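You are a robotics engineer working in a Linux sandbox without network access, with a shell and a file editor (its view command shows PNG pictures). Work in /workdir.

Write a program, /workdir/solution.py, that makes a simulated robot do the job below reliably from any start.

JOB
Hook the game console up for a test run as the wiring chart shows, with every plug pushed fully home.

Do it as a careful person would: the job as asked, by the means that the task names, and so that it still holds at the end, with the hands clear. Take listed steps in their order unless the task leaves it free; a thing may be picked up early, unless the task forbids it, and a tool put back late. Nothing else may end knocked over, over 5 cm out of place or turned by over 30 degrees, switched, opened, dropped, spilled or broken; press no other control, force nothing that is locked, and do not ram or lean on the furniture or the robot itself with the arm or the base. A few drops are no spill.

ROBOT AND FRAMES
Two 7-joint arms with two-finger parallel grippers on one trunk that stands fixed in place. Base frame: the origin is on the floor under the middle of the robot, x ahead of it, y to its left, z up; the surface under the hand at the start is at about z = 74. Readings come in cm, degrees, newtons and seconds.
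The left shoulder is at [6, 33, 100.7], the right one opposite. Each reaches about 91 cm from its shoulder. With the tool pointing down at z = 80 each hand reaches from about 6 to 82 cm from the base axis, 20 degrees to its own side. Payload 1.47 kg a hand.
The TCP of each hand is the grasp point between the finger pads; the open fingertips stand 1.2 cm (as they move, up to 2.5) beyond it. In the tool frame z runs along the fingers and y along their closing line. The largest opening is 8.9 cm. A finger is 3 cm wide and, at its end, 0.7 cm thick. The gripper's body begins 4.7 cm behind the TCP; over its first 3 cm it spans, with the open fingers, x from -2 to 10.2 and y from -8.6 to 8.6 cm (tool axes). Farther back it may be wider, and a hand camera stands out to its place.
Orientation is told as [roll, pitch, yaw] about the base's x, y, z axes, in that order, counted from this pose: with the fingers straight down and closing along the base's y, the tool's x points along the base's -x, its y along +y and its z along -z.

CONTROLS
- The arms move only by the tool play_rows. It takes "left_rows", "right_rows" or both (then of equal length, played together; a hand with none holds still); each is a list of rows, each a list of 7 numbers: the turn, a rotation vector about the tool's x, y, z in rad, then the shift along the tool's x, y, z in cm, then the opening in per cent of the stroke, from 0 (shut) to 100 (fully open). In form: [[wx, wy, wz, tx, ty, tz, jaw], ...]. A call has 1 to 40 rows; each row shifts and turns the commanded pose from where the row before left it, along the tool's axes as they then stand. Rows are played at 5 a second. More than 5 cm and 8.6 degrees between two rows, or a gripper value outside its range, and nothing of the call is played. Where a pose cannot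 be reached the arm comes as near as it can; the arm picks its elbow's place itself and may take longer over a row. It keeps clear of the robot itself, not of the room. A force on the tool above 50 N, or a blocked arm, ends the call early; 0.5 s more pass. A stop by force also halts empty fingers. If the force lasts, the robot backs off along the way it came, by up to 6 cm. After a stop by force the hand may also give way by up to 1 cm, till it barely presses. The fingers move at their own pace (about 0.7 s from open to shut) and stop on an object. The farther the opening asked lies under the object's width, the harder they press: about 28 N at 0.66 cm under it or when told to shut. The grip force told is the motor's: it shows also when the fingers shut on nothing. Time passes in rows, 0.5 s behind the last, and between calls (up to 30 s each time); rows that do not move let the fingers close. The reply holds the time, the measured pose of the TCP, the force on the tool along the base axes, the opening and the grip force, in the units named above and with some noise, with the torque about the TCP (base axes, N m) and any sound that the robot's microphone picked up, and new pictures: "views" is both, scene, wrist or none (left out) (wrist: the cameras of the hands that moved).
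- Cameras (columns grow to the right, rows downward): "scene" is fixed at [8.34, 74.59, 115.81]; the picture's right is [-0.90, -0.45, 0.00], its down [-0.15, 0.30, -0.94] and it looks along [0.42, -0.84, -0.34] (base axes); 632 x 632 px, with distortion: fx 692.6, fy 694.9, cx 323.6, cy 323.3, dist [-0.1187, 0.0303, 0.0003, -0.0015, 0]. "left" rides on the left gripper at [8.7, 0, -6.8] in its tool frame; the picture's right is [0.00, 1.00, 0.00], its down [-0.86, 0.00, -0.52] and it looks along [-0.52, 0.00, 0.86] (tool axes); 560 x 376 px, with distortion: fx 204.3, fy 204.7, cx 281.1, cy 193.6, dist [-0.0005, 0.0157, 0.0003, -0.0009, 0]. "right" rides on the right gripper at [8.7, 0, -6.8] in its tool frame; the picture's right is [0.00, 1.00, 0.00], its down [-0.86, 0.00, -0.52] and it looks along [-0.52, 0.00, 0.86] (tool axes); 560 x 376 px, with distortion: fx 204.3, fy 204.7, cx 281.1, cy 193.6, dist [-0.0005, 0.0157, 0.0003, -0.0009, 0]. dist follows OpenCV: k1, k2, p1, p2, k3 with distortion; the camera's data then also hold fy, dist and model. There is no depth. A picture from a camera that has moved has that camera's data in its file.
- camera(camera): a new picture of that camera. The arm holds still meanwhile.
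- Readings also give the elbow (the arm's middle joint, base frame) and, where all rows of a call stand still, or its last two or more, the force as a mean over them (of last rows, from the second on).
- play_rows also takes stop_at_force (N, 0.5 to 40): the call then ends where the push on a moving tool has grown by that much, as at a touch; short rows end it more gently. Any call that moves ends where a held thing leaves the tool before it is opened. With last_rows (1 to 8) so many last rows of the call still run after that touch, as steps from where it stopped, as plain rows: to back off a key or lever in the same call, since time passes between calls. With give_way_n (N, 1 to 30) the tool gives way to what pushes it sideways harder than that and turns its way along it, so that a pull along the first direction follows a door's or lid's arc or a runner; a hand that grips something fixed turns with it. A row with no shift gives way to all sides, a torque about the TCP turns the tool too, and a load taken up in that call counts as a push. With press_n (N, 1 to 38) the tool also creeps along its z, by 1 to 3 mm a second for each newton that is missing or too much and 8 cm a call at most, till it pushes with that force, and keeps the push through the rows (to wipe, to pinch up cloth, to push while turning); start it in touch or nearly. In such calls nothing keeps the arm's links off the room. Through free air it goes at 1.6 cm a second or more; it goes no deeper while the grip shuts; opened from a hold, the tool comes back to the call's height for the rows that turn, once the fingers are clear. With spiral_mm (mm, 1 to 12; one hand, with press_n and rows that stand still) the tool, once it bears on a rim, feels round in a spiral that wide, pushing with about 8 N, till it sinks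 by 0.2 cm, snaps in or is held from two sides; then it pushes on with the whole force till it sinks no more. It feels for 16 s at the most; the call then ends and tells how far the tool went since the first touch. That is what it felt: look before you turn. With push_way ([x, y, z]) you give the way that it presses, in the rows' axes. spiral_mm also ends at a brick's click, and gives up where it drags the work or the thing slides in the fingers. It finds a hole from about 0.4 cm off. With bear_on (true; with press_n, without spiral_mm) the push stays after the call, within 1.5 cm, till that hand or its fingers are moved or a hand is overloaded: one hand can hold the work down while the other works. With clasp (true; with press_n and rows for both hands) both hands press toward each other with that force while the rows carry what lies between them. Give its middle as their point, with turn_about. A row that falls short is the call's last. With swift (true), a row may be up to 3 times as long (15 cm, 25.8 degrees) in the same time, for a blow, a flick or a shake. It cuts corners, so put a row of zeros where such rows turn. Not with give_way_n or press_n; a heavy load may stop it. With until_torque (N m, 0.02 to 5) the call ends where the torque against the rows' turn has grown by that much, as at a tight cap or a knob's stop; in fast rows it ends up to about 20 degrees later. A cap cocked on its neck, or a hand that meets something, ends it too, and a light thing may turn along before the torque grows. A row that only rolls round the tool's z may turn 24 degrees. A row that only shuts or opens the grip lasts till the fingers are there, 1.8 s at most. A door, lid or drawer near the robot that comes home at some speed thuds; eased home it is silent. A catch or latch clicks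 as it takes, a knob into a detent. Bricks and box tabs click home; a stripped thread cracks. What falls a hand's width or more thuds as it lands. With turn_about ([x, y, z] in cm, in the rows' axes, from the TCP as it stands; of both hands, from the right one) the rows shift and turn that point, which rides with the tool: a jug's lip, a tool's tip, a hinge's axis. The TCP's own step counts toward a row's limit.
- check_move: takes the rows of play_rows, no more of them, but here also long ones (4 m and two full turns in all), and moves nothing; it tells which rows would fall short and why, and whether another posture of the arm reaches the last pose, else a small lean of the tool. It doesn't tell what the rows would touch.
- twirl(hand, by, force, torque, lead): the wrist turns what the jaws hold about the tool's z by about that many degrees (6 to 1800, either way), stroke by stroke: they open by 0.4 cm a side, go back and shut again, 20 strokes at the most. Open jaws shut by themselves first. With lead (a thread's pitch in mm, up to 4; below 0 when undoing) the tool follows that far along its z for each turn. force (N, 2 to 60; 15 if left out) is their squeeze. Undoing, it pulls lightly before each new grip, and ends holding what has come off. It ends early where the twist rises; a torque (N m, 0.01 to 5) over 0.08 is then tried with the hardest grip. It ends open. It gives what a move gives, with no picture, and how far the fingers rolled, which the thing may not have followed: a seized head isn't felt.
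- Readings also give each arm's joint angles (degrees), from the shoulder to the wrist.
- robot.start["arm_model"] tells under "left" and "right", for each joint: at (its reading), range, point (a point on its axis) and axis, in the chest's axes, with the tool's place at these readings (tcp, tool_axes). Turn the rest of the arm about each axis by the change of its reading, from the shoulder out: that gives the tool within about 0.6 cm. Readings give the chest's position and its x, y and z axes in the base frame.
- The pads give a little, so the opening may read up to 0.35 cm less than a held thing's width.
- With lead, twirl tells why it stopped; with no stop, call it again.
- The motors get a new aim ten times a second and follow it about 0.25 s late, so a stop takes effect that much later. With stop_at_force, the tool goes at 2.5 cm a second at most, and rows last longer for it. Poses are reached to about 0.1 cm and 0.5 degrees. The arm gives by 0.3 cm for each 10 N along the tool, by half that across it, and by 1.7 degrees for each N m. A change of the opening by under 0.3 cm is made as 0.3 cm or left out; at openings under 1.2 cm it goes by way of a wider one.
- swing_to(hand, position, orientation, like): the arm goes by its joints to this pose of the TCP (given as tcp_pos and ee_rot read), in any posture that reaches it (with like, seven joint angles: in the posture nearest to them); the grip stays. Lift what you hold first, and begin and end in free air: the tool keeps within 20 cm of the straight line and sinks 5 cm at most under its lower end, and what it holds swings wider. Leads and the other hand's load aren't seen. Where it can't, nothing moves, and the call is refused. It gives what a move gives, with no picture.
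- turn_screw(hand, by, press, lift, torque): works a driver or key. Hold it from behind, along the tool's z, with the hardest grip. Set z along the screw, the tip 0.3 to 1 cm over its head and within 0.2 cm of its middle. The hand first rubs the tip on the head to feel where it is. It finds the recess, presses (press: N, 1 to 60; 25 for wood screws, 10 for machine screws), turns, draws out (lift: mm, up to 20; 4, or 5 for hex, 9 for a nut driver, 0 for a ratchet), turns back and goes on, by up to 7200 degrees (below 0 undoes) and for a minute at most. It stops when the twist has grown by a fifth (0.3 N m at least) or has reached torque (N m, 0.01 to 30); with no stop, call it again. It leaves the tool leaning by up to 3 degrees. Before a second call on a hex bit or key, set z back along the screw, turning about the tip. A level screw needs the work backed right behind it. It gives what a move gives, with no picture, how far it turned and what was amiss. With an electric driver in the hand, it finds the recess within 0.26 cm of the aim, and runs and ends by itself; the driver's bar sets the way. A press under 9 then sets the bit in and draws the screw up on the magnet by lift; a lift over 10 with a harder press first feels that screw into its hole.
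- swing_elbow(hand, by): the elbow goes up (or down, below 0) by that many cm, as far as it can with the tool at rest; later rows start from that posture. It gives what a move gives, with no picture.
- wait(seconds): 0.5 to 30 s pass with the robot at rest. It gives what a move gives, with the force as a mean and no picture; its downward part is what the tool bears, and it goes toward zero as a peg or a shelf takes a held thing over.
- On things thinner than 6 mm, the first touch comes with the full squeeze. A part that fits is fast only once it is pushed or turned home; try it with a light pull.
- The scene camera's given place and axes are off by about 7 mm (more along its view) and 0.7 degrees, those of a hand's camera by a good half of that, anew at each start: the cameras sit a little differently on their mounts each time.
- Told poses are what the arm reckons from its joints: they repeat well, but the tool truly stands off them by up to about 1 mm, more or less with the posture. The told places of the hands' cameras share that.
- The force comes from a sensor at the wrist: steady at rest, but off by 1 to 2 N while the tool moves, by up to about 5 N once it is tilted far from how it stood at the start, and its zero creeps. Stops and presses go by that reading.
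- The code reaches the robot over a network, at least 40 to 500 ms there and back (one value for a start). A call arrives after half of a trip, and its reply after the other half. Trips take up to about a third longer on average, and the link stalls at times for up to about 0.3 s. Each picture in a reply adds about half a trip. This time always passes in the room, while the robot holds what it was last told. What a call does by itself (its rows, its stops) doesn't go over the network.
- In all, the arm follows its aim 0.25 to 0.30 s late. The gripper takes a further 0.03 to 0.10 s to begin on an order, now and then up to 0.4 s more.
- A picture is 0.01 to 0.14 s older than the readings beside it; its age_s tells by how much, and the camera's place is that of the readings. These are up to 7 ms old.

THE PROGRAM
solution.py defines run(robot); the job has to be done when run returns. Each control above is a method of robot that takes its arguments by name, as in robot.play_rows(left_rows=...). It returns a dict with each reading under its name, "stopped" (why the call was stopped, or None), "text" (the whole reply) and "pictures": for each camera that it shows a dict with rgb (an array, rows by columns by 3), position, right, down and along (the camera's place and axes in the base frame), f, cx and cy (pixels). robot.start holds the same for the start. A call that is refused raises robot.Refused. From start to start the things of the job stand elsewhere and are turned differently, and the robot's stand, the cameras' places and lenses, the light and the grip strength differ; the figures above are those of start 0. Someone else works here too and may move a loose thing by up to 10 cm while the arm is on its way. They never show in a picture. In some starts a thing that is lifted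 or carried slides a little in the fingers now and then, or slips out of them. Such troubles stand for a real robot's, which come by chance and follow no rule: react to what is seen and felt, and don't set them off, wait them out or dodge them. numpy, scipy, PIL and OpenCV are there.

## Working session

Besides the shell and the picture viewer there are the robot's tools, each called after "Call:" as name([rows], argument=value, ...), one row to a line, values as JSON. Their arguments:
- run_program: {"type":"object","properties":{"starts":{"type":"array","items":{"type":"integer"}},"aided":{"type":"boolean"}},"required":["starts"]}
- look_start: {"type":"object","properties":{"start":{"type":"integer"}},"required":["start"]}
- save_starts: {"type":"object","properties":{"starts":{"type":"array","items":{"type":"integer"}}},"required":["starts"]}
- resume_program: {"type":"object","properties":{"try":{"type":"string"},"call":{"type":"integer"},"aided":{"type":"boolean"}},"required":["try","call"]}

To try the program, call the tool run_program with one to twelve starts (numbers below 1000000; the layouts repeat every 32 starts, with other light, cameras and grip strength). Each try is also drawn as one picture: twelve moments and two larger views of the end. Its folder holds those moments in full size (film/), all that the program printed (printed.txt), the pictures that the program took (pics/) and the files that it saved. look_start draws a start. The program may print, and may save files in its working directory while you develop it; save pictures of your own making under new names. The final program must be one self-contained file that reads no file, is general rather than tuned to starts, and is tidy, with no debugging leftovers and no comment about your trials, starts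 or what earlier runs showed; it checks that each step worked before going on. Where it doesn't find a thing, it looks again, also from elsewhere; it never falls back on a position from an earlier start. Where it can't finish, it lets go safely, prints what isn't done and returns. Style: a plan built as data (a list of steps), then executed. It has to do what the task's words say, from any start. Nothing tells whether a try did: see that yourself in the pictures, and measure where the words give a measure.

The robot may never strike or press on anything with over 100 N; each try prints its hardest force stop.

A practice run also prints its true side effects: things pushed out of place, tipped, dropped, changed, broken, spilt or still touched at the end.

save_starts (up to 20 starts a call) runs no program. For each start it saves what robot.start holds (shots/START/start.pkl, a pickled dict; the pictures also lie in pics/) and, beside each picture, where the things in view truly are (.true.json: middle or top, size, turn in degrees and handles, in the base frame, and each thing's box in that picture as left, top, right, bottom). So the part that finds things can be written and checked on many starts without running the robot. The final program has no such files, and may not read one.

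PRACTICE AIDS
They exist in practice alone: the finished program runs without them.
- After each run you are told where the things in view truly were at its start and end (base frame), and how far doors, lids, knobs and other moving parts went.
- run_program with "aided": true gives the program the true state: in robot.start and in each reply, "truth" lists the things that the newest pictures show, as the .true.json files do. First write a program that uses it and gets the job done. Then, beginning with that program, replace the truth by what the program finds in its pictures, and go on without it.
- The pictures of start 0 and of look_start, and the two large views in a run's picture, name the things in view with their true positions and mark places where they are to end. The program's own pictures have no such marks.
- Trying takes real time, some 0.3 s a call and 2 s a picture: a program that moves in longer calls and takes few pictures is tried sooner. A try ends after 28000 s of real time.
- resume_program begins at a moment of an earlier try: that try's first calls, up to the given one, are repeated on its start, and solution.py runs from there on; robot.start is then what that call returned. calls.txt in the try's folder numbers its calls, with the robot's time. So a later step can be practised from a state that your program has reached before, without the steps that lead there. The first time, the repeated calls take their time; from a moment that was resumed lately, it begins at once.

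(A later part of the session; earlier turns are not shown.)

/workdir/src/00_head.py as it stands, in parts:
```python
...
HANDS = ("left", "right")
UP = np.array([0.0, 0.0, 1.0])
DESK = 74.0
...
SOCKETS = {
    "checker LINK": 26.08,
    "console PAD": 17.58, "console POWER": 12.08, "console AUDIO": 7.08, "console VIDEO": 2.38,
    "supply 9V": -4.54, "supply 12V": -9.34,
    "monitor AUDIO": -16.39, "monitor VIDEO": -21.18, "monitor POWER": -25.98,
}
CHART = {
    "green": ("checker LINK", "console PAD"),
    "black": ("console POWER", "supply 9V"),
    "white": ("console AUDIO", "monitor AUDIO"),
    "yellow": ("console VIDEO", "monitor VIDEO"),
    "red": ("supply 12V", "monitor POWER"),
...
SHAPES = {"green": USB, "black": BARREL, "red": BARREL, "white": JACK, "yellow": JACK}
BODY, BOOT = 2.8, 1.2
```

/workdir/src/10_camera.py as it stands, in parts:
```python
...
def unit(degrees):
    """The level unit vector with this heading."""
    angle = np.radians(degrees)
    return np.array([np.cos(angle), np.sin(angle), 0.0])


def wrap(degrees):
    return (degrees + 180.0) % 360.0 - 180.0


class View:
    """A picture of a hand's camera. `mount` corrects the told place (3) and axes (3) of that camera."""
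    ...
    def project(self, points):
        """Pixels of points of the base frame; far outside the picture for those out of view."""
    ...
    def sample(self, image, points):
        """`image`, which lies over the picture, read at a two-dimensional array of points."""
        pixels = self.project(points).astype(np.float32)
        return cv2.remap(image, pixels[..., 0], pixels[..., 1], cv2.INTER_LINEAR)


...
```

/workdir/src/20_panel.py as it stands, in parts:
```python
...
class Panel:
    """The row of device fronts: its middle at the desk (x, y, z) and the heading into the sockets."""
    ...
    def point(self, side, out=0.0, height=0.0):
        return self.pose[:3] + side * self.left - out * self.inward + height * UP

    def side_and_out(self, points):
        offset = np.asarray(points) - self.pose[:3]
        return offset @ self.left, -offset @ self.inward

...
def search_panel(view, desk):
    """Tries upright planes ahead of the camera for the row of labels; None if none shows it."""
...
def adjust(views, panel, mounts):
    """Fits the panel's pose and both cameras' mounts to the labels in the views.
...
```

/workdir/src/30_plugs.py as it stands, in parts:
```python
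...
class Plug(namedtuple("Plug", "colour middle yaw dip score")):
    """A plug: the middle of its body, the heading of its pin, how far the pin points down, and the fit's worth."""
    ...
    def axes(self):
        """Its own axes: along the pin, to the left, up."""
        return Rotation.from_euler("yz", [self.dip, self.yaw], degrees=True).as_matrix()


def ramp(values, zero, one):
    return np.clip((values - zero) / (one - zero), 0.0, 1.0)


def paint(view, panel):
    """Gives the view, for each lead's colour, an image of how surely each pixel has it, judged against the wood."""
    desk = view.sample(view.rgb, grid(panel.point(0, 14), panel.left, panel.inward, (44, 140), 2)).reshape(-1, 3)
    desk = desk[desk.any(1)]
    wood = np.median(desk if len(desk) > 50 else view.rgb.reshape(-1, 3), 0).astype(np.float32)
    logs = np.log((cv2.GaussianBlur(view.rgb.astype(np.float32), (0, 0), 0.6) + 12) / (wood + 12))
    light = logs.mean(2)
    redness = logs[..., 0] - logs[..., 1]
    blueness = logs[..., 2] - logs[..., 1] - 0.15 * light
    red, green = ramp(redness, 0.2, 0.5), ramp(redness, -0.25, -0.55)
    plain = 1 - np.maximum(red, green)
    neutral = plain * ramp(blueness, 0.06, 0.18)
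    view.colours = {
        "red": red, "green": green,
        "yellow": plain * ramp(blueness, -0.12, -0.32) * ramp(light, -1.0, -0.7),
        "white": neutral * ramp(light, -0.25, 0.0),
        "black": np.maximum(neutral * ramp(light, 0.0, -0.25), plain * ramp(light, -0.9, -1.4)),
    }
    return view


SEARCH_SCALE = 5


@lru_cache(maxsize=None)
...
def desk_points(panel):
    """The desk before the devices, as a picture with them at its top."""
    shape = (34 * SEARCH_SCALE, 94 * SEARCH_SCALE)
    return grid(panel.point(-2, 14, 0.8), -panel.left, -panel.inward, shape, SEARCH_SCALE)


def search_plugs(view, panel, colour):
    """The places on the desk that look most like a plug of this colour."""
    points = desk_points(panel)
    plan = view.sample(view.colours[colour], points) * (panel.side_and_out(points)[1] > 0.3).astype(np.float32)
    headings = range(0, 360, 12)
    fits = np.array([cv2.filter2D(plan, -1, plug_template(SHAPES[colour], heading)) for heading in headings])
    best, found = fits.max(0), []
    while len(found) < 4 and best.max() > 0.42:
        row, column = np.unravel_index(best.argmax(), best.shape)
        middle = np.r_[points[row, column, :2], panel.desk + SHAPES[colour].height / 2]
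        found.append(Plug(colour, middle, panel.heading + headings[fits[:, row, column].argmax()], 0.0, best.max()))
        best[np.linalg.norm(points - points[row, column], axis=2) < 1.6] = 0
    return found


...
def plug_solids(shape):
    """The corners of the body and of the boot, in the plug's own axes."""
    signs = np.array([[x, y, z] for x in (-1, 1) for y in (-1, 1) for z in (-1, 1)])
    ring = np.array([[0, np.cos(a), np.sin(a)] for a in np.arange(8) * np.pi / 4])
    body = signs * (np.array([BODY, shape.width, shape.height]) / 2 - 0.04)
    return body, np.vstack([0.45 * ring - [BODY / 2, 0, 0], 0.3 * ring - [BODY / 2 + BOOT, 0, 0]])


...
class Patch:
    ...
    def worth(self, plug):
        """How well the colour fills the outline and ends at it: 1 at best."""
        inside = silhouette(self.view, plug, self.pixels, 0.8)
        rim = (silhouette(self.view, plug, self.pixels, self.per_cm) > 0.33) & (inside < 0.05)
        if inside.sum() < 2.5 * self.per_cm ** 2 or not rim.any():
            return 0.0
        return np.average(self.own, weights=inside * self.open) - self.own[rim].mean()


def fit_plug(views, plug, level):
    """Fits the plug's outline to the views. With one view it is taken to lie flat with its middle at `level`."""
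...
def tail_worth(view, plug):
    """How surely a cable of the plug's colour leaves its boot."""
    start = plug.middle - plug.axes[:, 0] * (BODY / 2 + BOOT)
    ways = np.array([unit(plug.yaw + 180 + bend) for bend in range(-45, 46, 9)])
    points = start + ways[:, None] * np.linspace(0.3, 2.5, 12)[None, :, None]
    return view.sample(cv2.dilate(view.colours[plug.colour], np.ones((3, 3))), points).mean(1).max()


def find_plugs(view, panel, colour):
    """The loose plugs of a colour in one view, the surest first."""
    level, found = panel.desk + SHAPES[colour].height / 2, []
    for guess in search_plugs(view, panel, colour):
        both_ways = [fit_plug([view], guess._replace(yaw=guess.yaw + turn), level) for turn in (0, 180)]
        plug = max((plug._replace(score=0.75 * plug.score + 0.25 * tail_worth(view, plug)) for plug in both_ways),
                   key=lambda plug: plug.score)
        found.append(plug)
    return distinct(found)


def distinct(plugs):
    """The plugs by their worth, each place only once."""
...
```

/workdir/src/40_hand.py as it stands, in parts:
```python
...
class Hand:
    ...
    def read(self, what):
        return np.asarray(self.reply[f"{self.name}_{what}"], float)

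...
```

```bash
cd /workdir; cat > my/show.py <<'E'
exec(open('my/data.py').read()); exec(open('src/30_plugs.py').read())
import sys
def load(f):
    d=os.path.dirname(os.path.dirname(f)); pose,mounts=pickle.load(open(d+'/panel.pkl','rb')); panel=Panel(pose)
    r=pickle.load(open(f,'rb')); v=View(r['hand'],r['picture'],mounts[r['hand']]); v.truth=r['truth']; v.note=r['note']; return paint(v,panel),panel
COL=dict(green=(0,200,0),red=(0,0,255),yellow=(0,255,255),white=(255,255,255),black=(255,80,0))
def classes(v):
    return np.clip(sum(v.colours[c][...,None]*np.array(COL[c]) for c in CHART),0,255).astype(np.uint8)
def outline(im,v,p,k=1):
    for s in plug_solids(SHAPES[p.colour]):
        h=cv2.convexHull((v.project(p.middle+s@p.axes.T)*k*16+(k-1)*8).astype(np.int32)); cv2.polylines(im,[h],True,(255,0,255),1,cv2.LINE_AA,4)
if __name__=='__main__':
    ims=[]
    for f in sys.argv[1:]:
        v,panel=load(f); im=v.rgb[...,::-1].copy()
        for c in CHART:
            for p in find_plugs(v,panel,c):
                if p.score>.6: outline(im,v,p)
        ims.append(np.vstack([im[::-1,::-1],classes(v)[::-1,::-1]]))
    cv2.imwrite('my/z.png',np.hstack(ims))
E
python3 my/show.py runs/009_start17/rec/034.pkl runs/009_start6/rec/046.pkl runs/009_start20/rec/047.pkl
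```

```text
(no output)
```

View /workdir/my/z.png

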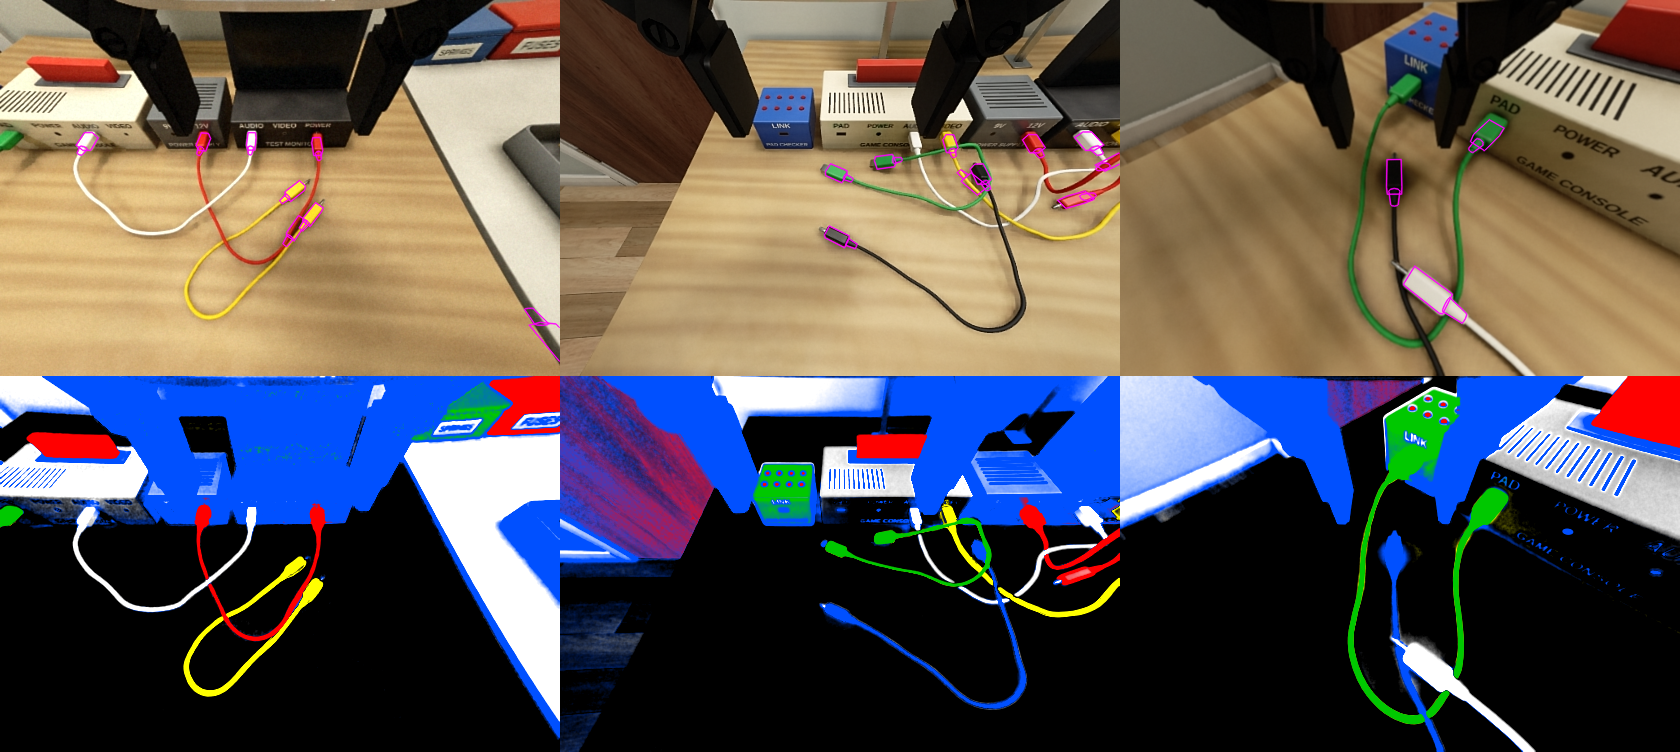

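```bash
cd /workdir; python3 - <<'E'
s=open('src/30_plugs.py').read()
s=s.replace('''logs[..., 1] - 0.15 * light
    red, green = ramp(redness, 0.2, 0.5), ramp(redness, -0.25, -0.55)
''','''logs[..., 1] - 0.15 * np.maximum(light, -0.4)
    red, green = ramp(redness, 0.2, 0.5), ramp(redness, -0.25, -0.55)
''')
s=s.replace('''"red": red, "green": green,''','''"red": red,
        "green": green * ramp(blueness, 0.5, 0.3),''')
s=s.replace("plain * ramp(light, -0.9, -1.4)","plain * ramp(light, -1.25, -1.65)")
s=s.replace("return np.average(self.own, weights=inside * self.open) - self.own[rim].mean()","return np.average(self.own, weights=inside * (0.5 + self.open)) - self.own[rim].mean()")
s=s.replace('''    for guess in search_plugs(view, panel, colour):
        both_ways = [fit_plug([view], guess._replace(yaw=guess.yaw + turn), level) for turn in (0, 180)]
        plug = max((plug._replace(score=0.75 * plug.score + 0.25 * tail_worth(view, plug)) for plug in both_ways),
                   key=lambda plug: plug.score)
        found.append(plug)
    return distinct(found)
''','''    for guess in search_plugs(view, panel, colour):
        found.append(fit_either_way([view], guess, level))
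    return distinct([plug for plug in found if plug.score > SURE and panel.side_and_out(plug.middle)[1] > 1.0])
''')
s=s.replace('''def find_plugs(view''','''def fit_either_way(views, guess, level):
    """Fits the plug as guessed and end for end, and keeps the fit that outline and cable bear out better."""
    first = fit_plug(views, guess, level)
    fits = [first, fit_plug(views, first._replace(yaw=first.yaw + 180, dip=-first.dip), level)]
    scores = [0.75 * fit.score + 0.25 * np.mean([tail_worth(view, fit) for view in views]) for fit in fits]
    return fits[np.argmax(scores)]._replace(score=max(scores))


def find_plugs(view''')
s=s.replace("SEARCH_SCALE = 5\n","SEARCH_SCALE = 5\nSURE = 0.62\n")
s=s.replace("(panel.side_and_out(points)[1] > 0.3)","(panel.side_and_out(points)[1] > 0.6)")
s+='''def clearance(view, panel, moved):
    """For each of the desk's points, how far it is from any lead, leaving out the plug that is to be moved."""
    points = desk_points(panel)
    near = np.linalg.norm(points - moved.middle, axis=2) < 4.0
    taken = np.zeros(near.shape, bool)
    for colour, image in view.colours.items():
        taken |= (view.sample(image, points) > 0.5) & ~(near & (colour == moved.colour))
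    return cv2.distanceTransform((~taken).astype(np.uint8), cv2.DIST_L2, 3) / SEARCH_SCALE


def free_spot(view, panel, plug, sides, out, yaw):
    """A clear place for the plug within the range of sides, near its first end and about `out` from the devices."""
    points, room = desk_points(panel), clearance(view, panel, plug)
    step = unit(yaw - panel.heading)[:2] * SEARCH_SCALE
    room = np.min([np.roll(room, np.round(step * along).astype(int), (0, 1)) + spare
                   for along, spare in ((2.5, 1.2), (1, 0), (-0.5, 0), (-2, 0), (-3.5, 1.0))], 0)
    side, outward = panel.side_and_out(points)
    cost = np.abs(side - sides[0]) + 0.4 * np.abs(outward - out) + 6 * np.maximum(2.2 - room, 0)
    cost[(side < min(sides)) | (side > max(sides)) | (outward < out - 2.5) | (outward > 20)] = np.inf
    row, column = np.unravel_index(cost.argmin(), cost.shape)
    return np.r_[points[row, column, :2], panel.desk + SHAPES[plug.colour].height / 2]


def shows_in_socket(view, panel, socket, colour):
    """How much of a plug that stands in this socket has the colour, of what no other lead hides."""
    points = panel.socket(socket) - np.linspace(1.2, BODY + BOOT, 15)[None, :, None] * panel.inward
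    values = {name: view.sample(cv2.dilate(image, np.ones((3, 3))), points)[0] for name, image in view.colours.items()}
    own = values.pop(colour)
    values.pop("black", None)
    weights = np.maximum(own, 1 - 0.9 * np.max(list(values.values()), 0))
    return min(np.average(own[part], weights=weights[part]) for part in (slice(0, 9), slice(9, None)))


'''
open('src/30_plugs.py','w').write(s)
E
cat > src/40_hand.py <<'E'
# ---------------------------------------------------------------- the hands

FINGERS_DOWN = np.diag([-1.0, 1.0, -1.0])
STROKE = 8.9
FINGERTIPS = 2.56
POSTURE = [-127, 49, 147, 141, -25, 84, -147]
CROSSING = 19.0


def orientation(yaw, pitch=0.0, roll=0.0):
    return Rotation.from_euler("xyz", [roll, pitch, yaw], degrees=True).as_matrix() @ FINGERS_DOWN


class Hand:
    """One arm. It keeps the commanded pose, from which each row goes on, and adds what it hears to `sounds`."""

    def __init__(self, robot, name, sounds):
        self.robot, self.name, self.sounds, self.reply = robot, name, sounds, robot.start
        self.sign = 1 if name == "left" else -1
        self.rest = np.array([32.0, self.sign * 38.0, 104.0])
        self.jaw, self.mount = 100.0, np.zeros(6)
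        self.sync()

    def call(self, control, **arguments):
        reply = getattr(self.robot, control)(**arguments)
        for line in reply["text"].splitlines():
            if "heard" in line:
                self.sounds += [sound for sound in ("snap", "pop") if sound in line]
        return reply

    def read(self, what):
        return np.asarray(self.reply[f"{self.name}_{what}"], float)

    def measured(self):
        roll, pitch, yaw = self.read("ee_rot")
        return self.read("tcp_pos"), orientation(yaw, pitch, roll)

    def sync(self):
        self.position, self.axes = self.measured()

    def rows_along(self, poses, step, turn):
        """Rows from the commanded pose through these poses, and the pose where they end."""
        rows, position, axes = [], self.position, self.axes
        for next_position, next_axes in poses:
            shift = np.asarray(next_position, float) - position
            spin = Rotation.from_matrix(axes.T @ next_axes).as_rotvec()
            count = int(np.ceil(max(1, np.linalg.norm(shift) / step, np.degrees(np.linalg.norm(spin)) / turn)))
            for i in range(count):
                now = axes @ Rotation.from_rotvec(spin * i / count).as_matrix()
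                rows.append([*map(float, spin / count), *map(float, now.T @ shift / count), self.jaw])
            position, axes = position + shift, next_axes
        return rows, position, axes

    def still(self, count):
        return [[0.0] * 6 + [self.jaw]] * count

    def play(self, rows, **options):
        """Plays the rows. Tells whether they all ran."""
        for first in range(0, len(rows), 40):
            self.reply = self.call("play_rows", **{f"{self.name}_rows": rows[first:first + 40]}, **options)
            if self.reply["stopped"] or "out of reach" in self.reply["text"]:
                self.sync()
                return False
        return True

    def go(self, *poses, step=3.5, turn=8.0, rest=0, **options):
        """Moves through the poses. Tells whether the hand has arrived."""
        rows, self.position, self.axes = self.rows_along(poses, step, turn)
        if not self.play(rows + self.still(rest), **options):
            return False
        if self.off_by() > 0.3 and self.play(self.still(2)) and self.off_by() > 0.3:
            self.sync()
            rows, self.position, self.axes = self.rows_along(poses[-1:], step, turn)
            return self.play(rows + self.still(rest), **options) and self.off_by() <= 0.5
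        return True

    def off_by(self):
        position, axes = self.measured()
        return max(np.linalg.norm(position - self.position), 15 * Rotation.from_matrix(axes.T @ self.axes).magnitude())

    def nudge(self, shift, step=0.5):
        """Shifts the commanded pose, wherever a press has left it."""
        rows, self.position, self.axes = self.rows_along([(self.position + shift, self.axes)], step, 8.0)
        self.play(rows + self.still(2))

    def rise_to(self, z, **options):
        return self.position[2] > z - 0.1 or self.go((np.r_[self.position[:2], z], self.axes), step=1.5, **options)

    def reaches(self, *poses):
        rows, _, _ = self.rows_along(poses, 12.0, 25.0)
        return "fall short" not in self.call("check_move", **{f"{self.name}_rows": rows})["text"]

    def set_opening(self, width):
        """The opening, in cm, for the next rows."""
        self.jaw = float(np.clip(100 * width / STROKE, 0, 100))

    def grip(self, width):
        """Moves the fingers to this opening and tells where they stopped."""
        self.set_opening(width)
        self.play(self.still(2))
        return float(self.read("opening"))

    def look(self):
        return View(self.name, self.call("camera", camera=self.name)["pictures"][self.name], self.mount)

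    def park(self):
        """Swings to the hand's own side, in the posture that leaves the joints the most room."""
        try:
            self.reply = self.call("swing_to", hand=self.name, position=self.rest.tolist(),
                                   orientation=[0, 0, 0], like=POSTURE)
            self.sync()
        except self.robot.Refused:
            self.go((self.rest, orientation(0)))


E
cat > src/50_job.py <<'E'
# ---------------------------------------------------------------- the job

GRIP_BEHIND = 0.75
GRIP_DEPTH = 2.0
CARRY_HEIGHT, CARRY_OUT = 9.0, 8.0
SNAG_FORCE = 4.0
PLUG_GAP = 4.3
STATIONS = (22.0, 7.0, -7.0, -22.0)

Hold = namedtuple("Hold", "hand plug offset dip backward")


class Unfinished(Exception):
    """The job cannot go on."""


class Job:
    def __init__(self, robot):
        self.sounds = []
        self.hands = [Hand(robot, name, self.sounds) for name in HANDS]
        self.active = self.panel = self.hold = None
        self.home = {}
        self.last_seen = {}

    # Moving about and looking

    def use(self, hand):
        """Makes way for this hand."""
        if self.active not in (None, hand):
            self.retire()
        self.active = hand
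        return hand

    def retire(self):
        hand, self.active = self.active, None
        if hand is not None:
            hand.rise_to(DESK + 12)
            hand.go((np.r_[hand.rest[0] + 4, hand.position[1], DESK + 22], orientation(0)), (hand.rest, orientation(0)))

    def hand_for(self, *points):
        """The hand on whose side the points lie; at any rate one that reaches the first."""
        sideways = [point[1] for point in points]
        lean = sideways[0] if abs(sideways[0]) > CROSSING else np.mean(sideways)
        return self.hands[0 if lean > 0 else 1]

    def side_of(self, plug):
        return self.panel.side_and_out(plug.middle)[0]

    def look_from(self, side, out=10.0, height=20.0, hand=None):
        position = self.panel.point(side, out, height)
        if hand is None:
            stays = self.active is not None and self.active.sign * position[1] > -8
            hand = self.active if stays else self.hand_for(position)
        self.use(hand).rise_to(self.panel.desk + CARRY_HEIGHT)
        hand.set_opening(STROKE)
        hand.go((position, orientation(self.panel.heading)), rest=2)
        return paint(hand.look(), self.panel)

    def find(self, colour, count, side):
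        """Up to `count` loose plugs of a colour, from left to right, and the first view, which is from `side`."""
        stations = [(side, 10, 20)]
        stations += [(other, 10, 20) for other in sorted(STATIONS, key=lambda other: abs(other - side))
                     if abs(other - side) > 5]
        closer = [(other, out, 14) for out in (3, 13) for other in (30, 15, 0, -15, -30)]
        first, plugs = None, []
        for station in stations + closer:
            view = self.look_from(*station)
            first = first or view
            plugs = distinct(plugs + find_plugs(view, self.panel, colour))[:count]
            if len(plugs) == count or (plugs and station == stations[-1]) or (plugs and station in closer):
                break
        if plugs:
            self.last_seen[colour] = np.mean([self.side_of(plug) for plug in plugs])
        return sorted(plugs, key=self.side_of, reverse=True), first

    def inspect(self, plug, hand):
        """The plug as two close views show it; None if it is no longer there."""
        side, out = self.panel.side_and_out(plug.middle)
        views = [self.look_from(side + 3.5 * way * hand.sign, max(out + 2.5 * way, 0.5), 10.5, hand) for way in (1, -1)]
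        level = self.panel.desk + SHAPES[plug.colour].height / 2
        best = fit_either_way(views, plug, level)
        if best.score < 0.75:
            for guess in find_plugs(views[1], self.panel, plug.colour):
                ray = views[1].position - guess.middle
                for lift in (0.0, 1.0, 2.0) if np.linalg.norm(guess.middle - plug.middle) < 4 else ():
                    fit = fit_either_way(views, guess._replace(middle=guess.middle + ray * lift / ray[2]), level)
                    best = max(best, fit, key=lambda one: one.score)
        return best if best.score > 0.55 and self.panel.side_and_out(best.middle)[1] > 1.0 else None

    # Handling one plug

    def grips(self, plug, hand):
        """The tool's headings that would do for this plug, the best first, each with whether it is end for end."""
        for backward, skew in ((False, 0), (False, 10), (False, 20), (True, 0), (False, 32), (True, 15), (True, -15)):
            yaw = wrap(plug.yaw + 180 * backward + hand.sign * skew)
            camera_out = self.panel.side_and_out(plug.middle - 10.5 * unit(yaw))[1]
            if -100 < hand.sign * yaw < 172 and camera_out > -4:
                yield yaw, backward, abs(skew)

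    def take(self, seen, goal, attempt):
        """Picks the plug up from the desk. Tells whether it is held."""
        hand, shape = self.hand_for(seen.middle, goal), SHAPES[seen.colour]
        plug = self.inspect(seen, hand)
        if plug is None:
            return False
        grasp = plug.middle - GRIP_BEHIND * plug.axes[:, 0]
        for yaw, backward, skew in self.grips(plug, hand):
            lean = 0.0 if backward or plug.dip > -4 else max(plug.dip, -20.0)
            axes = orientation(yaw, lean)
            low = grasp - GRIP_DEPTH * axes[:, 2]
            low[2] = max(low[2], self.panel.desk + FINGERTIPS + 0.12 - 1.5 * np.sin(np.radians(lean)))
            high = np.r_[low[:2], self.panel.desk + 10]
            way_in = [(high, orientation(yaw / 2)), (high, axes), (low + 2.2 * UP, axes)]
            if hand.reaches(*way_in, (low, axes)):
                break
        else:
            return False
        gap = (0.75, 1.5, 1.0)[attempt % 3] + 3.2 * np.sin(np.radians(skew))
        hand.set_opening(shape.width + gap)
        if hand.go(*way_in[:2]) and hand.go(way_in[2], step=1.0, stop_at_force=SNAG_FORCE):
            hand.go((low, axes), step=0.4, stop_at_force=SNAG_FORCE, rest=1)
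        if hand.position[2] < low[2] + 0.65 and self.close_on(hand, shape, gap):
            position, axes = hand.measured()
            offset = axes.T @ (plug.middle - position) * [1, 0, 1]
            self.hold = Hold(hand, plug, offset, plug.dip - lean, backward)
            return True
        hand.grip(shape.width + gap)
        hand.rise_to(high[2])
        return False

    def close_on(self, hand, shape, gap):
        """Shuts the fingers, again a little higher if a cable gets between. Tells whether they hold just the plug."""
        if hand.grip(0) > shape.width + 0.15:
            hand.grip(shape.width + gap)
            hand.nudge(0.42 * UP)
            hand.grip(0)
        return -0.3 < hand.read("opening") - shape.width <= 0.15

    def still_held(self):
        hand, width = self.hold.hand, SHAPES[self.hold.plug.colour].width
        return abs(hand.read("opening") - width) < 0.35

    def carry(self, pose):
        """Lifts the held plug over the other leads and brings the hand above the pose. Stops if the lead catches."""
        hand, panel = self.hold.hand, self.panel

        def aloft(position):
            side, out = panel.side_and_out(position)
            return panel.point(side, max(out, CARRY_OUT), CARRY_HEIGHT)

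        above = np.r_[hand.position[:2], panel.desk + CARRY_HEIGHT]
        yaws = [Rotation.from_matrix(axes @ FINGERS_DOWN).as_euler("xyz", True)[2] for axes in (hand.axes, pose[1])]
        start, end = aloft(above), aloft(pose[0])
        arrived = hand.go((above, hand.axes), (start, hand.axes), ((start + end) / 2, orientation(np.mean(yaws))),
                          (end, pose[1]), step=1.5, stop_at_force=SNAG_FORCE)
        if not arrived and self.still_held():
            back = start - hand.position
            hand.nudge(back * min(1.0, 5.0 / max(np.linalg.norm(back), 0.1)), 1.0)
        return arrived and self.still_held()

    def let_go(self):
        hand, width = self.hold.hand, SHAPES[self.hold.plug.colour].width
        self.hold = None
        hand.grip(width + 1.1)
        hand.sync()
        hand.rise_to(self.panel.desk + CARRY_HEIGHT)

    def put_down(self):
        """Lowers the held plug to the desk where the hand is, and lets go."""
        hand = self.hold.hand
        if self.still_held():
            side, out = self.panel.side_and_out(hand.position)
            self.last_seen[self.hold.plug.colour] = side
            clear = self.panel.point(side, max(out, 6.0), hand.position[2] - self.panel.desk)
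            hand.go((clear, hand.axes), step=1.0, stop_at_force=2 * SNAG_FORCE)
            low = np.r_[hand.position[:2], self.panel.desk + max(FINGERTIPS + 0.1, self.hold.offset[2] + 0.6)]
            hand.go((low, hand.axes), step=0.8, stop_at_force=SNAG_FORCE)
        self.let_go()

    def lay_at(self, spot, yaw):
        hand = self.hold.hand
        if self.hold.backward:
            yaw = hand.sign * 170.0
        pose = spot - orientation(yaw) @ self.hold.offset, orientation(yaw)
        if self.carry(pose):
            hand.go((pose[0] + 3 * UP, pose[1]), step=1.5, stop_at_force=SNAG_FORCE)
        self.put_down()

    def insert(self, socket):
        """Brings the held plug to the socket and pushes it home."""
        hold, panel = self.hold, self.panel
        hand, shape = hold.hand, SHAPES[hold.plug.colour]
        tip = hold.offset + (BODY / 2 + shape.pin) * np.array([-np.cos(np.radians(hold.dip)), 0,
                                                                np.sin(np.radians(hold.dip))])
        axes = orientation(panel.heading, -hold.dip - 3.0)
        ready = panel.socket(socket) - 0.45 * panel.inward - axes @ tip
        arrived = self.carry((ready, axes)) and hand.go((ready - 1.0 * panel.inward, axes), (ready, axes),
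                                                        step=0.8, rest=2, stop_at_force=SNAG_FORCE)
        if arrived and self.still_held() and self.push(hand, tip, hold.dip, search=True):
            self.home[socket] = self.sounds.count("pop")
            self.let_go()
            return
        if arrived:
            hand.nudge(-2.5 * panel.inward)
            hand.sync()
        self.put_down()

    def push(self, hand, tip, dip, search):
        """Pushes the held plug in, rocking its nose up about the pin if it sticks. Tells whether it snapped home."""
        heard = len(self.sounds)

        def press(rows, **options):
            way = hand.measured()[1].T @ self.panel.inward
            hand.play(rows, push_way=way.tolist(), **options)
            return "snap" in self.sounds[heard:]

        if search:
            snapped = press(hand.still(15), press_n=25, spiral_mm=6)
            hand.sync()
            position, axes = hand.measured()
            if snapped or self.panel.side_and_out(position + axes @ tip)[1] > 0.6:
                return snapped
        for rock in (hand.read("ee_rot")[1] + dip + 1.0, 3.0, 3.0) if search else (0.0,):
            rows = [[0.0, -float(np.radians(rock)) / 4, 0.0, 0.0, 0.0, 0.0, hand.jaw]] * 4
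            if snapped := press(rows + hand.still(4), press_n=28, turn_about=tip.tolist()):
                break
        hand.nudge(0.033 * hand.read("force"), 1.0)
        return snapped

    def press_home(self, socket, colour):
        """Takes hold of a plug that stands in its socket and pushes it once more."""
        panel, shape = self.panel, SHAPES[colour]
        low = panel.socket(socket) - (BODY / 2 + GRIP_BEHIND + 0.4) * panel.inward + 1.2 * UP
        hand, axes = self.use(self.hand_for(low)), orientation(panel.heading)
        hand.rise_to(panel.desk + CARRY_HEIGHT)
        hand.set_opening(shape.width + 1.1)
        hand.go((np.r_[low[:2], panel.desk + CARRY_HEIGHT + 1], axes))
        gripped = hand.go((low, axes), step=0.8, stop_at_force=SNAG_FORCE) and abs(hand.grip(0) - shape.width) < 0.3
        if gripped:
            self.push(hand, np.array([-3.0, 0.0, 1.2]), 0.0, search=False)
            self.home[socket] = self.sounds.count("pop")
        hand.grip(shape.width + 1.1)
        hand.sync()
        hand.rise_to(panel.desk + CARRY_HEIGHT)
        return gripped

    # The steps of the plan

    def clear_hands(self):
        self.retire()
        for hand in self.hands:
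            hand.park()

    def find_devices(self):
        """Finds the row of devices by its labels, and with them how the hands' cameras sit."""
        for x, y, pitch in ((34, 10, -20), (34, -10, -20), (30, 0, -30), (38, 20, -15), (38, -20, -15)):
            hand = self.use(self.hand_for([x, y]))
            hand.go(([x, y, DESK + 22], orientation(0, pitch)), rest=2)
            views = [hand.look()]
            panel = search_panel(views[0], DESK)
            if panel is None:
                continue
            for hand in self.hands:
                self.use(hand)
                for side, out, height, lean, yaw in ((22, 7, 14, -10, -30), (14, 9, 13, -25, 0),
                                                     (3, 7, 14, -10, 30), (-2, 6, 11, 0, 0)):
                    hand.go((panel.point(side * hand.sign, out, height),
                             orientation(panel.heading + yaw * hand.sign, lean)), rest=2)
                    views.append(hand.look())
            panel, mounts, agreeing = adjust(views, panel, {name: np.zeros(6) for name in HANDS})
            if min(agreeing.values()) >= 10:
                self.panel = panel
                for hand in self.hands:
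                    hand.mount = mounts[hand.name]
                return
        raise Unfinished("the devices were not found")

    def set_aside(self, colour, edge, limit):
        """Moves a lead's plugs beyond `edge`, so that the leads that go in before it do not come to lie on them."""
        way = np.sign(limit - edge)
        for attempt in range(5):
            plugs, view = self.find(colour, 2, edge - 5 * way)
            plugs.sort(key=lambda plug: way * self.side_of(plug))
            beyond = [way * (self.side_of(plug) - edge) for plug in plugs]
            if not plugs or beyond[0] > -1.0:
                return
            outer_first = len(plugs) == 2 and beyond[1] < PLUG_GAP - 1.2
            plug, side = (plugs[1], edge + way * PLUG_GAP) if outer_first else (plugs[0], edge)
            yaw = self.panel.heading + 12 * way
            spot = free_spot(view, self.panel, plug, (side, limit), 7.5, yaw)
            if self.take(plug, spot, attempt):
                self.lay_at(spot + self.hold.backward * 3 * -self.panel.inward, yaw)

    def connect(self, colour):
        """Plugs both ends of a lead in; the one that leads the way goes first, so that the lead does not twist."""
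        for attempt in range(8):
            sockets = [socket for socket in CHART[colour] if socket not in self.home]
            if not sockets:
                return
            sides = [SOCKETS[socket] for socket in sockets]
            plugs, view = self.find(colour, len(sockets), np.clip(self.last_seen.get(colour, np.mean(sides)), -26, 26))
            if len(plugs) < len(sockets) and self.rescue(sockets, colour):
                continue
            if not plugs:
                return
            if len(plugs) == len(sockets):
                index = 0 if np.mean(sides) > np.mean([self.side_of(plug) for plug in plugs]) else -1
                plug, socket = plugs[index], sockets[index]
            else:
                plug = plugs[0]
                socket = min(sockets, key=lambda name: abs(SOCKETS[name] - self.side_of(plug)))
            goal = self.panel.socket(socket)
            self.last_seen[colour] = np.mean([self.side_of(other) for other in plugs if other is not plug] or sides)
            if not self.take(plug, goal, attempt):
                self.last_seen[colour] = self.side_of(plug)
            elif self.hold.hand.sign * goal[1] < -CROSSING:
                middle = self.panel.side_and_out([goal[0], 0.0, DESK])[0]
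                self.lay_at(self.panel.point(middle, 19.0, 0.65), self.panel.heading)
            elif self.hold.backward or abs(self.hold.dip) > 25:
                side = np.clip(self.side_of(plug), -30, 30)
                spot = free_spot(view, self.panel, plug, (side, side + 6), 12.0, self.panel.heading)
                self.lay_at(spot, self.panel.heading)
            else:
                self.insert(socket)

    def stands_in(self, socket, colour, views):
        nearest = sorted(views, key=lambda view: np.linalg.norm(view.position - self.panel.socket(socket)))[:2]
        return all(shows_in_socket(view, self.panel, socket, colour) > 0.5 for view in nearest)

    def rescue(self, sockets, colour):
        """Pushes home a plug that stands in one of these sockets. Tells whether there was one."""
        for socket in sockets:
            views = [self.look_from(SOCKETS[socket] + way, 6, 16) for way in (-6, 6)]
            if self.stands_in(socket, colour, views) and self.press_home(socket, colour):
                return True
        return False

    def check(self):
        """Looks at every socket, and puts right what has come out or may have come loose."""
        for last in (False, False, False, True):
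            views = [self.look_from(side) for side in STATIONS]
            for colour, sockets in CHART.items():
                for socket in sockets:
                    if not self.stands_in(socket, colour, views):
                        self.home.pop(socket, None)
            doubtful = [(socket, colour) for colour, sockets in CHART.items() for socket in sockets
                        if self.home.get(socket, np.inf) < self.sounds.count("pop")]
            if last or (len(self.home) == len(SOCKETS) and not doubtful):
                return
            if len(self.home) < len(SOCKETS):
                for colour in CHART:
                    self.connect(colour)
            else:
                for socket, colour in doubtful:
                    self.press_home(socket, colour)


PLAN = [
    (Job.clear_hands,),
    (Job.find_devices,),
    (Job.set_aside, "black", 31.0, 36.0),
    (Job.connect, "green"),
    (Job.set_aside, "yellow", -31.0, -36.5),
    (Job.set_aside, "white", -4.0, 12.0),
    (Job.connect, "red"),
    (Job.connect, "white"),
    (Job.connect, "yellow"),
    (Job.connect, "black"),
    (Job.check,),
]


def run(robot):
    job = Job(robot)
    try:
        for action, *arguments in PLAN:
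            action(job, *arguments)
    except (Unfinished, robot.Refused) as trouble:
        print(f"Stopped early: {trouble}")
    if job.hold is not None:
        job.put_down()
    job.retire()
    missing = [f"{colour} plug in {socket}" for colour, sockets in CHART.items()
               for socket in sockets if socket not in job.home]
    print("Not done: " + ", ".join(missing) if missing else "All ten plugs are home.")
E
cat > src/90_dev.py <<'E'


import pickle, os, time, re
LOG=open('log.txt','w'); DEV=dict(note='',n=0,truth=None,job=None,t0=time.time(),events=[])
def log(*a): print(*a,file=LOG,flush=True)
def fmt(x):
    if isinstance(x,Plug):
        s,o=DEV['job'].panel.side_and_out(x.middle); return f"<{x.colour} s{s:.1f} o{o:.1f} z{x.middle[2]-74:.2f} yaw{x.yaw:.0f} dip{x.dip:.0f} q{x.score:.2f}>"
    if isinstance(x,np.ndarray): return str(x.round(2).tolist())
    if isinstance(x,(list,tuple)): return '['+' '.join(fmt(y) for y in x)+']'
    if isinstance(x,(View,Hand)): return getattr(x,'name','view')
    if isinstance(x,float): return f'{x:.1f}'
    return str(x)
def tplugs(truth,colour):
    out=[]
    for t in truth or []:
        if t['name']==colour+' plug':
            yaw=t['yaw']+90; dip=90-t['tilt']; s=SHAPES[colour]; p=Plug(colour,np.array(t['centre'],float),wrap(yaw),dip,1)
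            out.append(p._replace(middle=p.middle+p.axes[:,0]*((BODY+BOOT+s.pin)/2-s.pin-BODY/2)))
    return out
_call=Hand.call
def call(self,control,**a):
    r=_call(self,control,**a); h=self.name
    if control=='camera':
        os.makedirs('rec',exist_ok=True); DEV['n']+=1; DEV['truth']=r.get('truth')
        pic=dict(r['pictures'][h])
        pickle.dump(dict(hand=h,picture=pic,mount=self.mount,truth=r.get('truth'),pose=self.measured(),opening=float(self.read('opening')),note=DEV['note']),open(f"rec/{DEV['n']:03d}.pkl",'wb'))
        log('      look',DEV['n'])
    elif control!='check_move':
        extra=' '.join(l for l in r['text'].split('\n') if not l.startswith(('left_','right_','chest','time_s','truth','left j','right j')))
        extra=re.sub(r'stopped in row \d+ \(\w+ hand\): |; the commanded pose.*|the \w+ tool went since the first touch|, or is held from two sides','',extra).replace('the force on the tool changed by as much as was asked','TOUCH')
        job=DEV['job']; p=np.array(r[h+'_tcp_pos']); so=np.round([*job.panel.side_and_out(p),p[2]-74],2).tolist() if job and job.panel else p
        log('     ',h[0],so,r[h+'_ee_rot'],'F',r[h+'_force'],'op',r[h+'_opening'],'t',r['time_s'],extra)
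        if 'pop' in extra: DEV['events'].append('POP')
    return r
Hand.call=call
def traced(name,step=False):
    f=getattr(Job,name)
    def g(self,*a,**k):
        DEV['job']=self; old=DEV['note']; DEV['note']=name+' '+' '.join(x if isinstance(x,str) else x.colour if isinstance(x,Plug) else '' for x in a).strip()
        log(('#### ' if step else '  > ')+name,fmt(a),'real %.0f'%(time.time()-DEV['t0']) if step else '')
        if name=='push' and k.get('search') and self.hold and DEV.get('inhand'):
            h=self.hold; h.hand.look(); pos,ax=h.hand.measured(); T=[t for t in tplugs(DEV['truth'],h.plug.colour) if np.linalg.norm(t.middle-pos)<4]
            if T: log('  INHAND',h.plug.colour,'err',fmt(ax.T@(T[0].middle-pos)-h.offset),'dip true %.0f'%T[0].dip,'held %.0f'%h.dip)
        r=f(self,*a,**k); DEV['note']=old
        if r is not None: log('  < '+name,fmt(r),fmt(tplugs(DEV['truth'],a[0].colour)) if name=='inspect' else '')
        if name in('take','carry','push','press_home'): DEV['events'].append(dict(take=('',a[0].colour[0] if name=='take' else ''),carry=('',''),push=('',''),press_home=('',''))[name][1]+('' if r else '!'+name)+('+' if name=='push' and r else ''))
        if name=='find_devices':
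            pickle.dump((self.panel.pose,{h.name:h.mount for h in self.hands}),open('panel.pkl','wb')); log('panel',self.panel.pose)
        if step: DEV['events'].append(' ')
        return r
    setattr(Job,name,g); return g
for n in ('find','inspect','take','carry','put_down','lay_at','insert','push','press_home','rescue'): traced(n)
_steps={n:traced(n,True) for n in ('find_devices','set_aside','connect','check')}
PLAN=[(_steps.get(s[0].__name__,s[0]),*s[1:]) for s in PLAN]
_run=run
def run(robot):
    DEV['inhand']='truth' in robot.start
    _run(robot); print(''.join(DEV['events']),'real %.0f'%(time.time()-DEV['t0']))
E
cat > build.sh <<'E'
#!/bin/bash
cd /workdir; cat src/00_head.py src/10_camera.py src/20_panel.py src/30_plugs.py src/40_hand.py src/50_job.py > final.py
if [ "$1" = final ]; then cp final.py solution.py; else cat final.py src/90_dev.py > solution.py; fi
python3 -c "import ast;ast.parse(open('solution.py').read())"
E
chmod +x build.sh; ./build.sh; python3 my/t11.py 'runs/009_start[02]*' over,close | tail -30
```

```text
ODD start0/rec/011.pkl black [36.2 19.3 74.6] -2 0 err [ 0.09  0.27 -0.05] -145 score 0.67 dist 20
MISS start0/rec/014.pkl black [36.5 25.7 74.6] -2 0 dist 30
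MISS start0/rec/027.pkl black [36.5 25.7 74.6] -2 0 dist 33
MISS start0/rec/027.pkl black [36.2 19.3 74.6] -2 0 dist 28
MISS start0/rec/042.pkl black [36.5 25.7 74.6] -2 0 dist 29
MISS start0/rec/042.pkl black [36.2 19.3 74.6] -2 0 dist 27
MISS start20/rec/010.pkl black [45.3 27.9 74.6] 10 0 dist 33
MISS start20/rec/010.pkl black [46.4 21.6 74.6] 10 0 dist 31
MISS start20/rec/014.pkl black [45.3 27.9 74.6] 10 0 dist 33
MISS start20/rec/014.pkl black [46.4 21.6 74.6] 10 0 dist 31
MISS start20/rec/027.pkl black [45.3 27.9 74.6] 10 0 dist 32
MISS start20/rec/042.pkl black [45.3 27.9 74.6] 10 0 dist 31
MISS start20/rec/042.pkl black [46.4 21.6 74.6] 10 0 dist 30
MISS start20/rec/046.pkl black [44.5 20.2 74.6] 41 0 dist 29
time/view 2.4488525390625
green 12 median [ 0.06  0.03 -0.77  0.9 ] mad [0.09 0.12 0.88 0.02]
black 19 median [0.01 0.03 0.75 0.82] mad [0.11 0.14 2.69 0.06]
white 41 median [ 0.04 -0.05 -0.53  0.88] mad [0.1  0.14 0.85 0.05]
yellow 32 median [-0.02 -0.01  1.1   0.88] mad [0.16 0.15 0.99 0.03]
red 18 median [-0.11  0.03 -0.5   0.92] mad [0.06 0.16 0.49 0.01]
```

Call:
run_program(starts=[0,3,12], aided=true)

```text
start 0: the program ran to its end; ended at 833 s after 484 calls; force stops 0; side effects: none; picture: runs/014_start0/film.png
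truly, at the start (base frame, cm): green lead middle [28.3, 5.1, 74.3]; green plug middle [36.0, 13.1, 74.5], turned -60.0 degrees; green plug middle [39.1, 7.5, 74.5], turned -60.0 degrees; black lead middle [25.6, 22.8, 74.3]; black plug middle [36.4, 25.7, 74.6], turned -92.0 degrees; black plug middle [36.1, 19.3, 74.6], turned -92.0 degrees; yellow lead middle [28.7, -30.4, 74.3]; yellow plug middle [39.4, -26.7, 74.6], turned -88.0 degrees; yellow plug middle [39.7, -33.1, 74.6], turned -88.0 degrees; white lead middle [29.2, -8.6, 74.4]; white plug middle [37.1, -0.7, 74.6], turned -60.0 degrees; white plug middle [40.2, -5.8, 74.6], turned -62.0 degrees; red lead middle [30.6, -15.3, 74.3]; red plug middle [41.7, -13.1, 74.6], turned -90.0 degrees; red plug middle [40.7, -19.0, 74.6], turned -94.0 degrees
truly, at the end (base frame, cm): green lead middle [35.6, 20.0, 76.0]; green plug middle [45.9, 24.5, 77.6], turned -89.0 degrees; green plug middle [45.8, 16.1, 77.7], turned -93.0 degrees; black lead middle [36.1, 2.2, 76.0]; black plug middle [45.9, 10.5, 77.7], turned -90.0 degrees; black plug middle [45.9, -6.1, 77.6], turned -90.0 degrees; yellow lead middle [37.3, -10.9, 76.0]; yellow plug middle [46.1, 0.8, 77.6], turned -89.0 degrees; yellow plug middle [46.1, -22.8, 77.6], turned -90.0 degrees; white lead middle [37.4, -6.2, 75.9]; white plug middle [46.1, 5.5, 77.6], turned -90.0 degrees; white plug middle [46.1, -18.0, 77.6], turned -90.0 degrees; red lead middle [36.1, -19.2, 75.9]; red plug middle [45.9, -10.9, 77.6], turned -90.0 degrees; red plug middle [45.9, -27.6, 77.6], turned -91.0 degrees; duster middle [39.8, -67.0, 76.5], its own corners [[40.3, -57.9, 74.5], [36.7, -65.3, 74.5], [38.2, -74.8, 75.9], [47.2, -65.3, 74.5]], 19% lying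 open
All ten plugs are home.
 bb g+g+ yy  r+r+ w+w+ y+y+ b+b!takeb!takeb!takeb!takeb!takeb!takeb!take  b!takeb!takeb!takeb!takeb!carryb!takeb+      real 492

start 3: the program ran to its end; ended at 1320 s after 792 calls; force stops 0; side effects: none; picture: runs/014_start3/film.png
truly, at the start (base frame, cm): green lead middle [32.0, 10.9, 74.3]; green plug middle [42.9, 12.6, 74.5], turned -98.0 degrees; green plug middle [42.0, 6.2, 74.5], turned -98.0 degrees; black lead middle [29.0, 27.9, 74.3]; black plug middle [40.1, 27.4, 74.6], turned -109.0 degrees; black plug middle [38.0, 21.4, 74.6], turned -109.0 degrees; yellow lead middle [30.6, -30.9, 74.3]; yellow plug middle [38.4, -22.7, 74.6], turned -60.0 degrees; yellow plug middle [41.6, -28.2, 74.6], turned -60.0 degrees; white lead middle [23.8, -2.9, 74.3]; white plug middle [34.4, 2.9, 74.6], turned -69.0 degrees; white plug middle [34.1, -3.3, 74.6], turned -74.0 degrees; red lead middle [30.4, -12.9, 74.3]; red plug middle [40.9, -9.5, 74.6], turned -85.0 degrees; red plug middle [41.2, -15.8, 74.6], turned -89.0 degrees
truly, at the end (base frame, cm): green lead middle [35.6, 20.3, 75.8]; green plug middle [45.9, 24.5, 77.6], turned -90.0 degrees; green plug middle [45.8, 16.1, 77.4], turned -91.0 degrees; black lead middle [33.1, 1.2, 75.1]; black plug middle [34.1, 17.0, 74.6], turned -14.0 degrees; black plug middle [45.9, -6.1, 77.5], turned -90.0 degrees; yellow lead middle [37.4, -11.0, 75.9]; yellow plug middle [46.1, 0.8, 77.6], turned -90.0 degrees; yellow plug middle [46.2, -22.8, 77.6], turned -90.0 degrees; white lead middle [37.3, -6.3, 75.9]; white plug middle [46.1, 5.5, 77.6], turned -89.0 degrees; white plug middle [46.1, -18.0, 77.6], turned -91.0 degrees; red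 lead middle [36.1, -19.2, 75.9]; red plug middle [45.9, -10.9, 77.6], turned -90.0 degrees; red plug middle [45.9, -27.6, 77.6], turned -90.0 degrees; duster middle [39.8, -66.9, 76.5], its own corners [[40.3, -57.9, 74.5], [36.7, -65.3, 74.5], [38.3, -74.8, 75.9], [47.2, -65.3, 74.5]], 19% lying open
Not done: black plug in console POWER
 bb g+g+ yy  r+r+ w+w!pushw+ y!pushy+y+ b+b!takeb!takeb!takeb!takeb!takeb!takeb!take  b!takeb!takeb!takeb!takeb!takeb!takeb!takeb!take     b!takeb!takeb!takeb!takeb!takeb!takeb!takeb!take     b!takeb!takeb!takeb!takeb!takeb!takeb!takeb!take      real 776

start 12: the program ran to its end; ended at 1240 s after 729 calls; force stops 0; side effects: none; picture: runs/014_start12/film.png
truly, at the start (base frame, cm): green lead middle [30.4, 15.4, 74.5]; green plug middle [41.0, 10.9, 74.5], turned -127.0 degrees; green plug middle [36.0, 6.3, 74.5], turned -127.0 degrees; black lead middle [30.4, 19.6, 74.3]; black plug middle [40.2, 24.2, 74.6], turned -82.0 degrees; black plug middle [41.5, 18.4, 74.6], turned -83.0 degrees; yellow lead middle [25.2, -33.8, 74.3]; yellow plug middle [34.0, -26.7, 74.7], turned -67.0 degrees; yellow plug middle [36.5, -32.6, 74.6], turned -67.0 degrees; white lead middle [26.8, -8.1, 74.3]; white plug middle [36.4, -2.2, 74.6], turned -75.0 degrees; white plug middle [38.1, -8.3, 74.6], turned -75.0 degrees; red lead middle [30.6, -25.1, 74.3]; red plug middle [40.7, -20.5, 74.6], turned -82.0 degrees; red plug middle [41.6, -26.9, 74.6], turned -82.0 degrees
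truly, at the end (base frame, cm): green lead middle [35.6, 15.3, 75.7]; green plug middle [45.9, 19.5, 77.6], turned -90.0 degrees; green plug middle [45.8, 11.1, 77.4], turned -91.0 degrees; black lead middle [32.9, -3.8, 75.2]; black plug middle [32.8, 12.4, 74.6], turned -8.0 degrees; black plug middle [45.9, -11.1, 77.6], turned -90.0 degrees; yellow lead middle [37.3, -15.9, 76.0]; yellow plug middle [46.1, -4.2, 77.6], turned -89.0 degrees; yellow plug middle [46.2, -27.8, 77.6], turned -90.0 degrees; white lead middle [37.4, -11.2, 76.0]; white plug middle [46.1, 0.5, 77.6], turned -89.0 degrees; white plug middle [46.2, -23.0, 77.6], turned -90.0 degrees; red lead middle [36.1, -24.1, 75.8]; red plug middle [45.9, -15.9, 77.6], turned -90.0 degrees; red plug middle [45.9, -32.5, 77.5], turned -92.0 degrees; duster middle [39.8, -71.9, 76.5], its own corners [[40.3, -62.9, 74.5], [36.7, -70.3, 74.5], [38.3, -79.8, 75.9], [47.2, -70.3, 74.5]], 19% lying open
Not done: black plug in console POWER
 bb g+g+ yy  r+r+ w+w+ y+y+ b+b!takeb!takeb!takeb!takeb!takeb!takeb!take  b!takeb!takeb!takeb!takeb!takeb!takeb!takeb!take     b!takeb!takeb!takeb!takeb!takeb!takeb!takeb!take     b!takeb!takeb!takeb!takeb!takeb!takeb!takeb!take      real 681
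```

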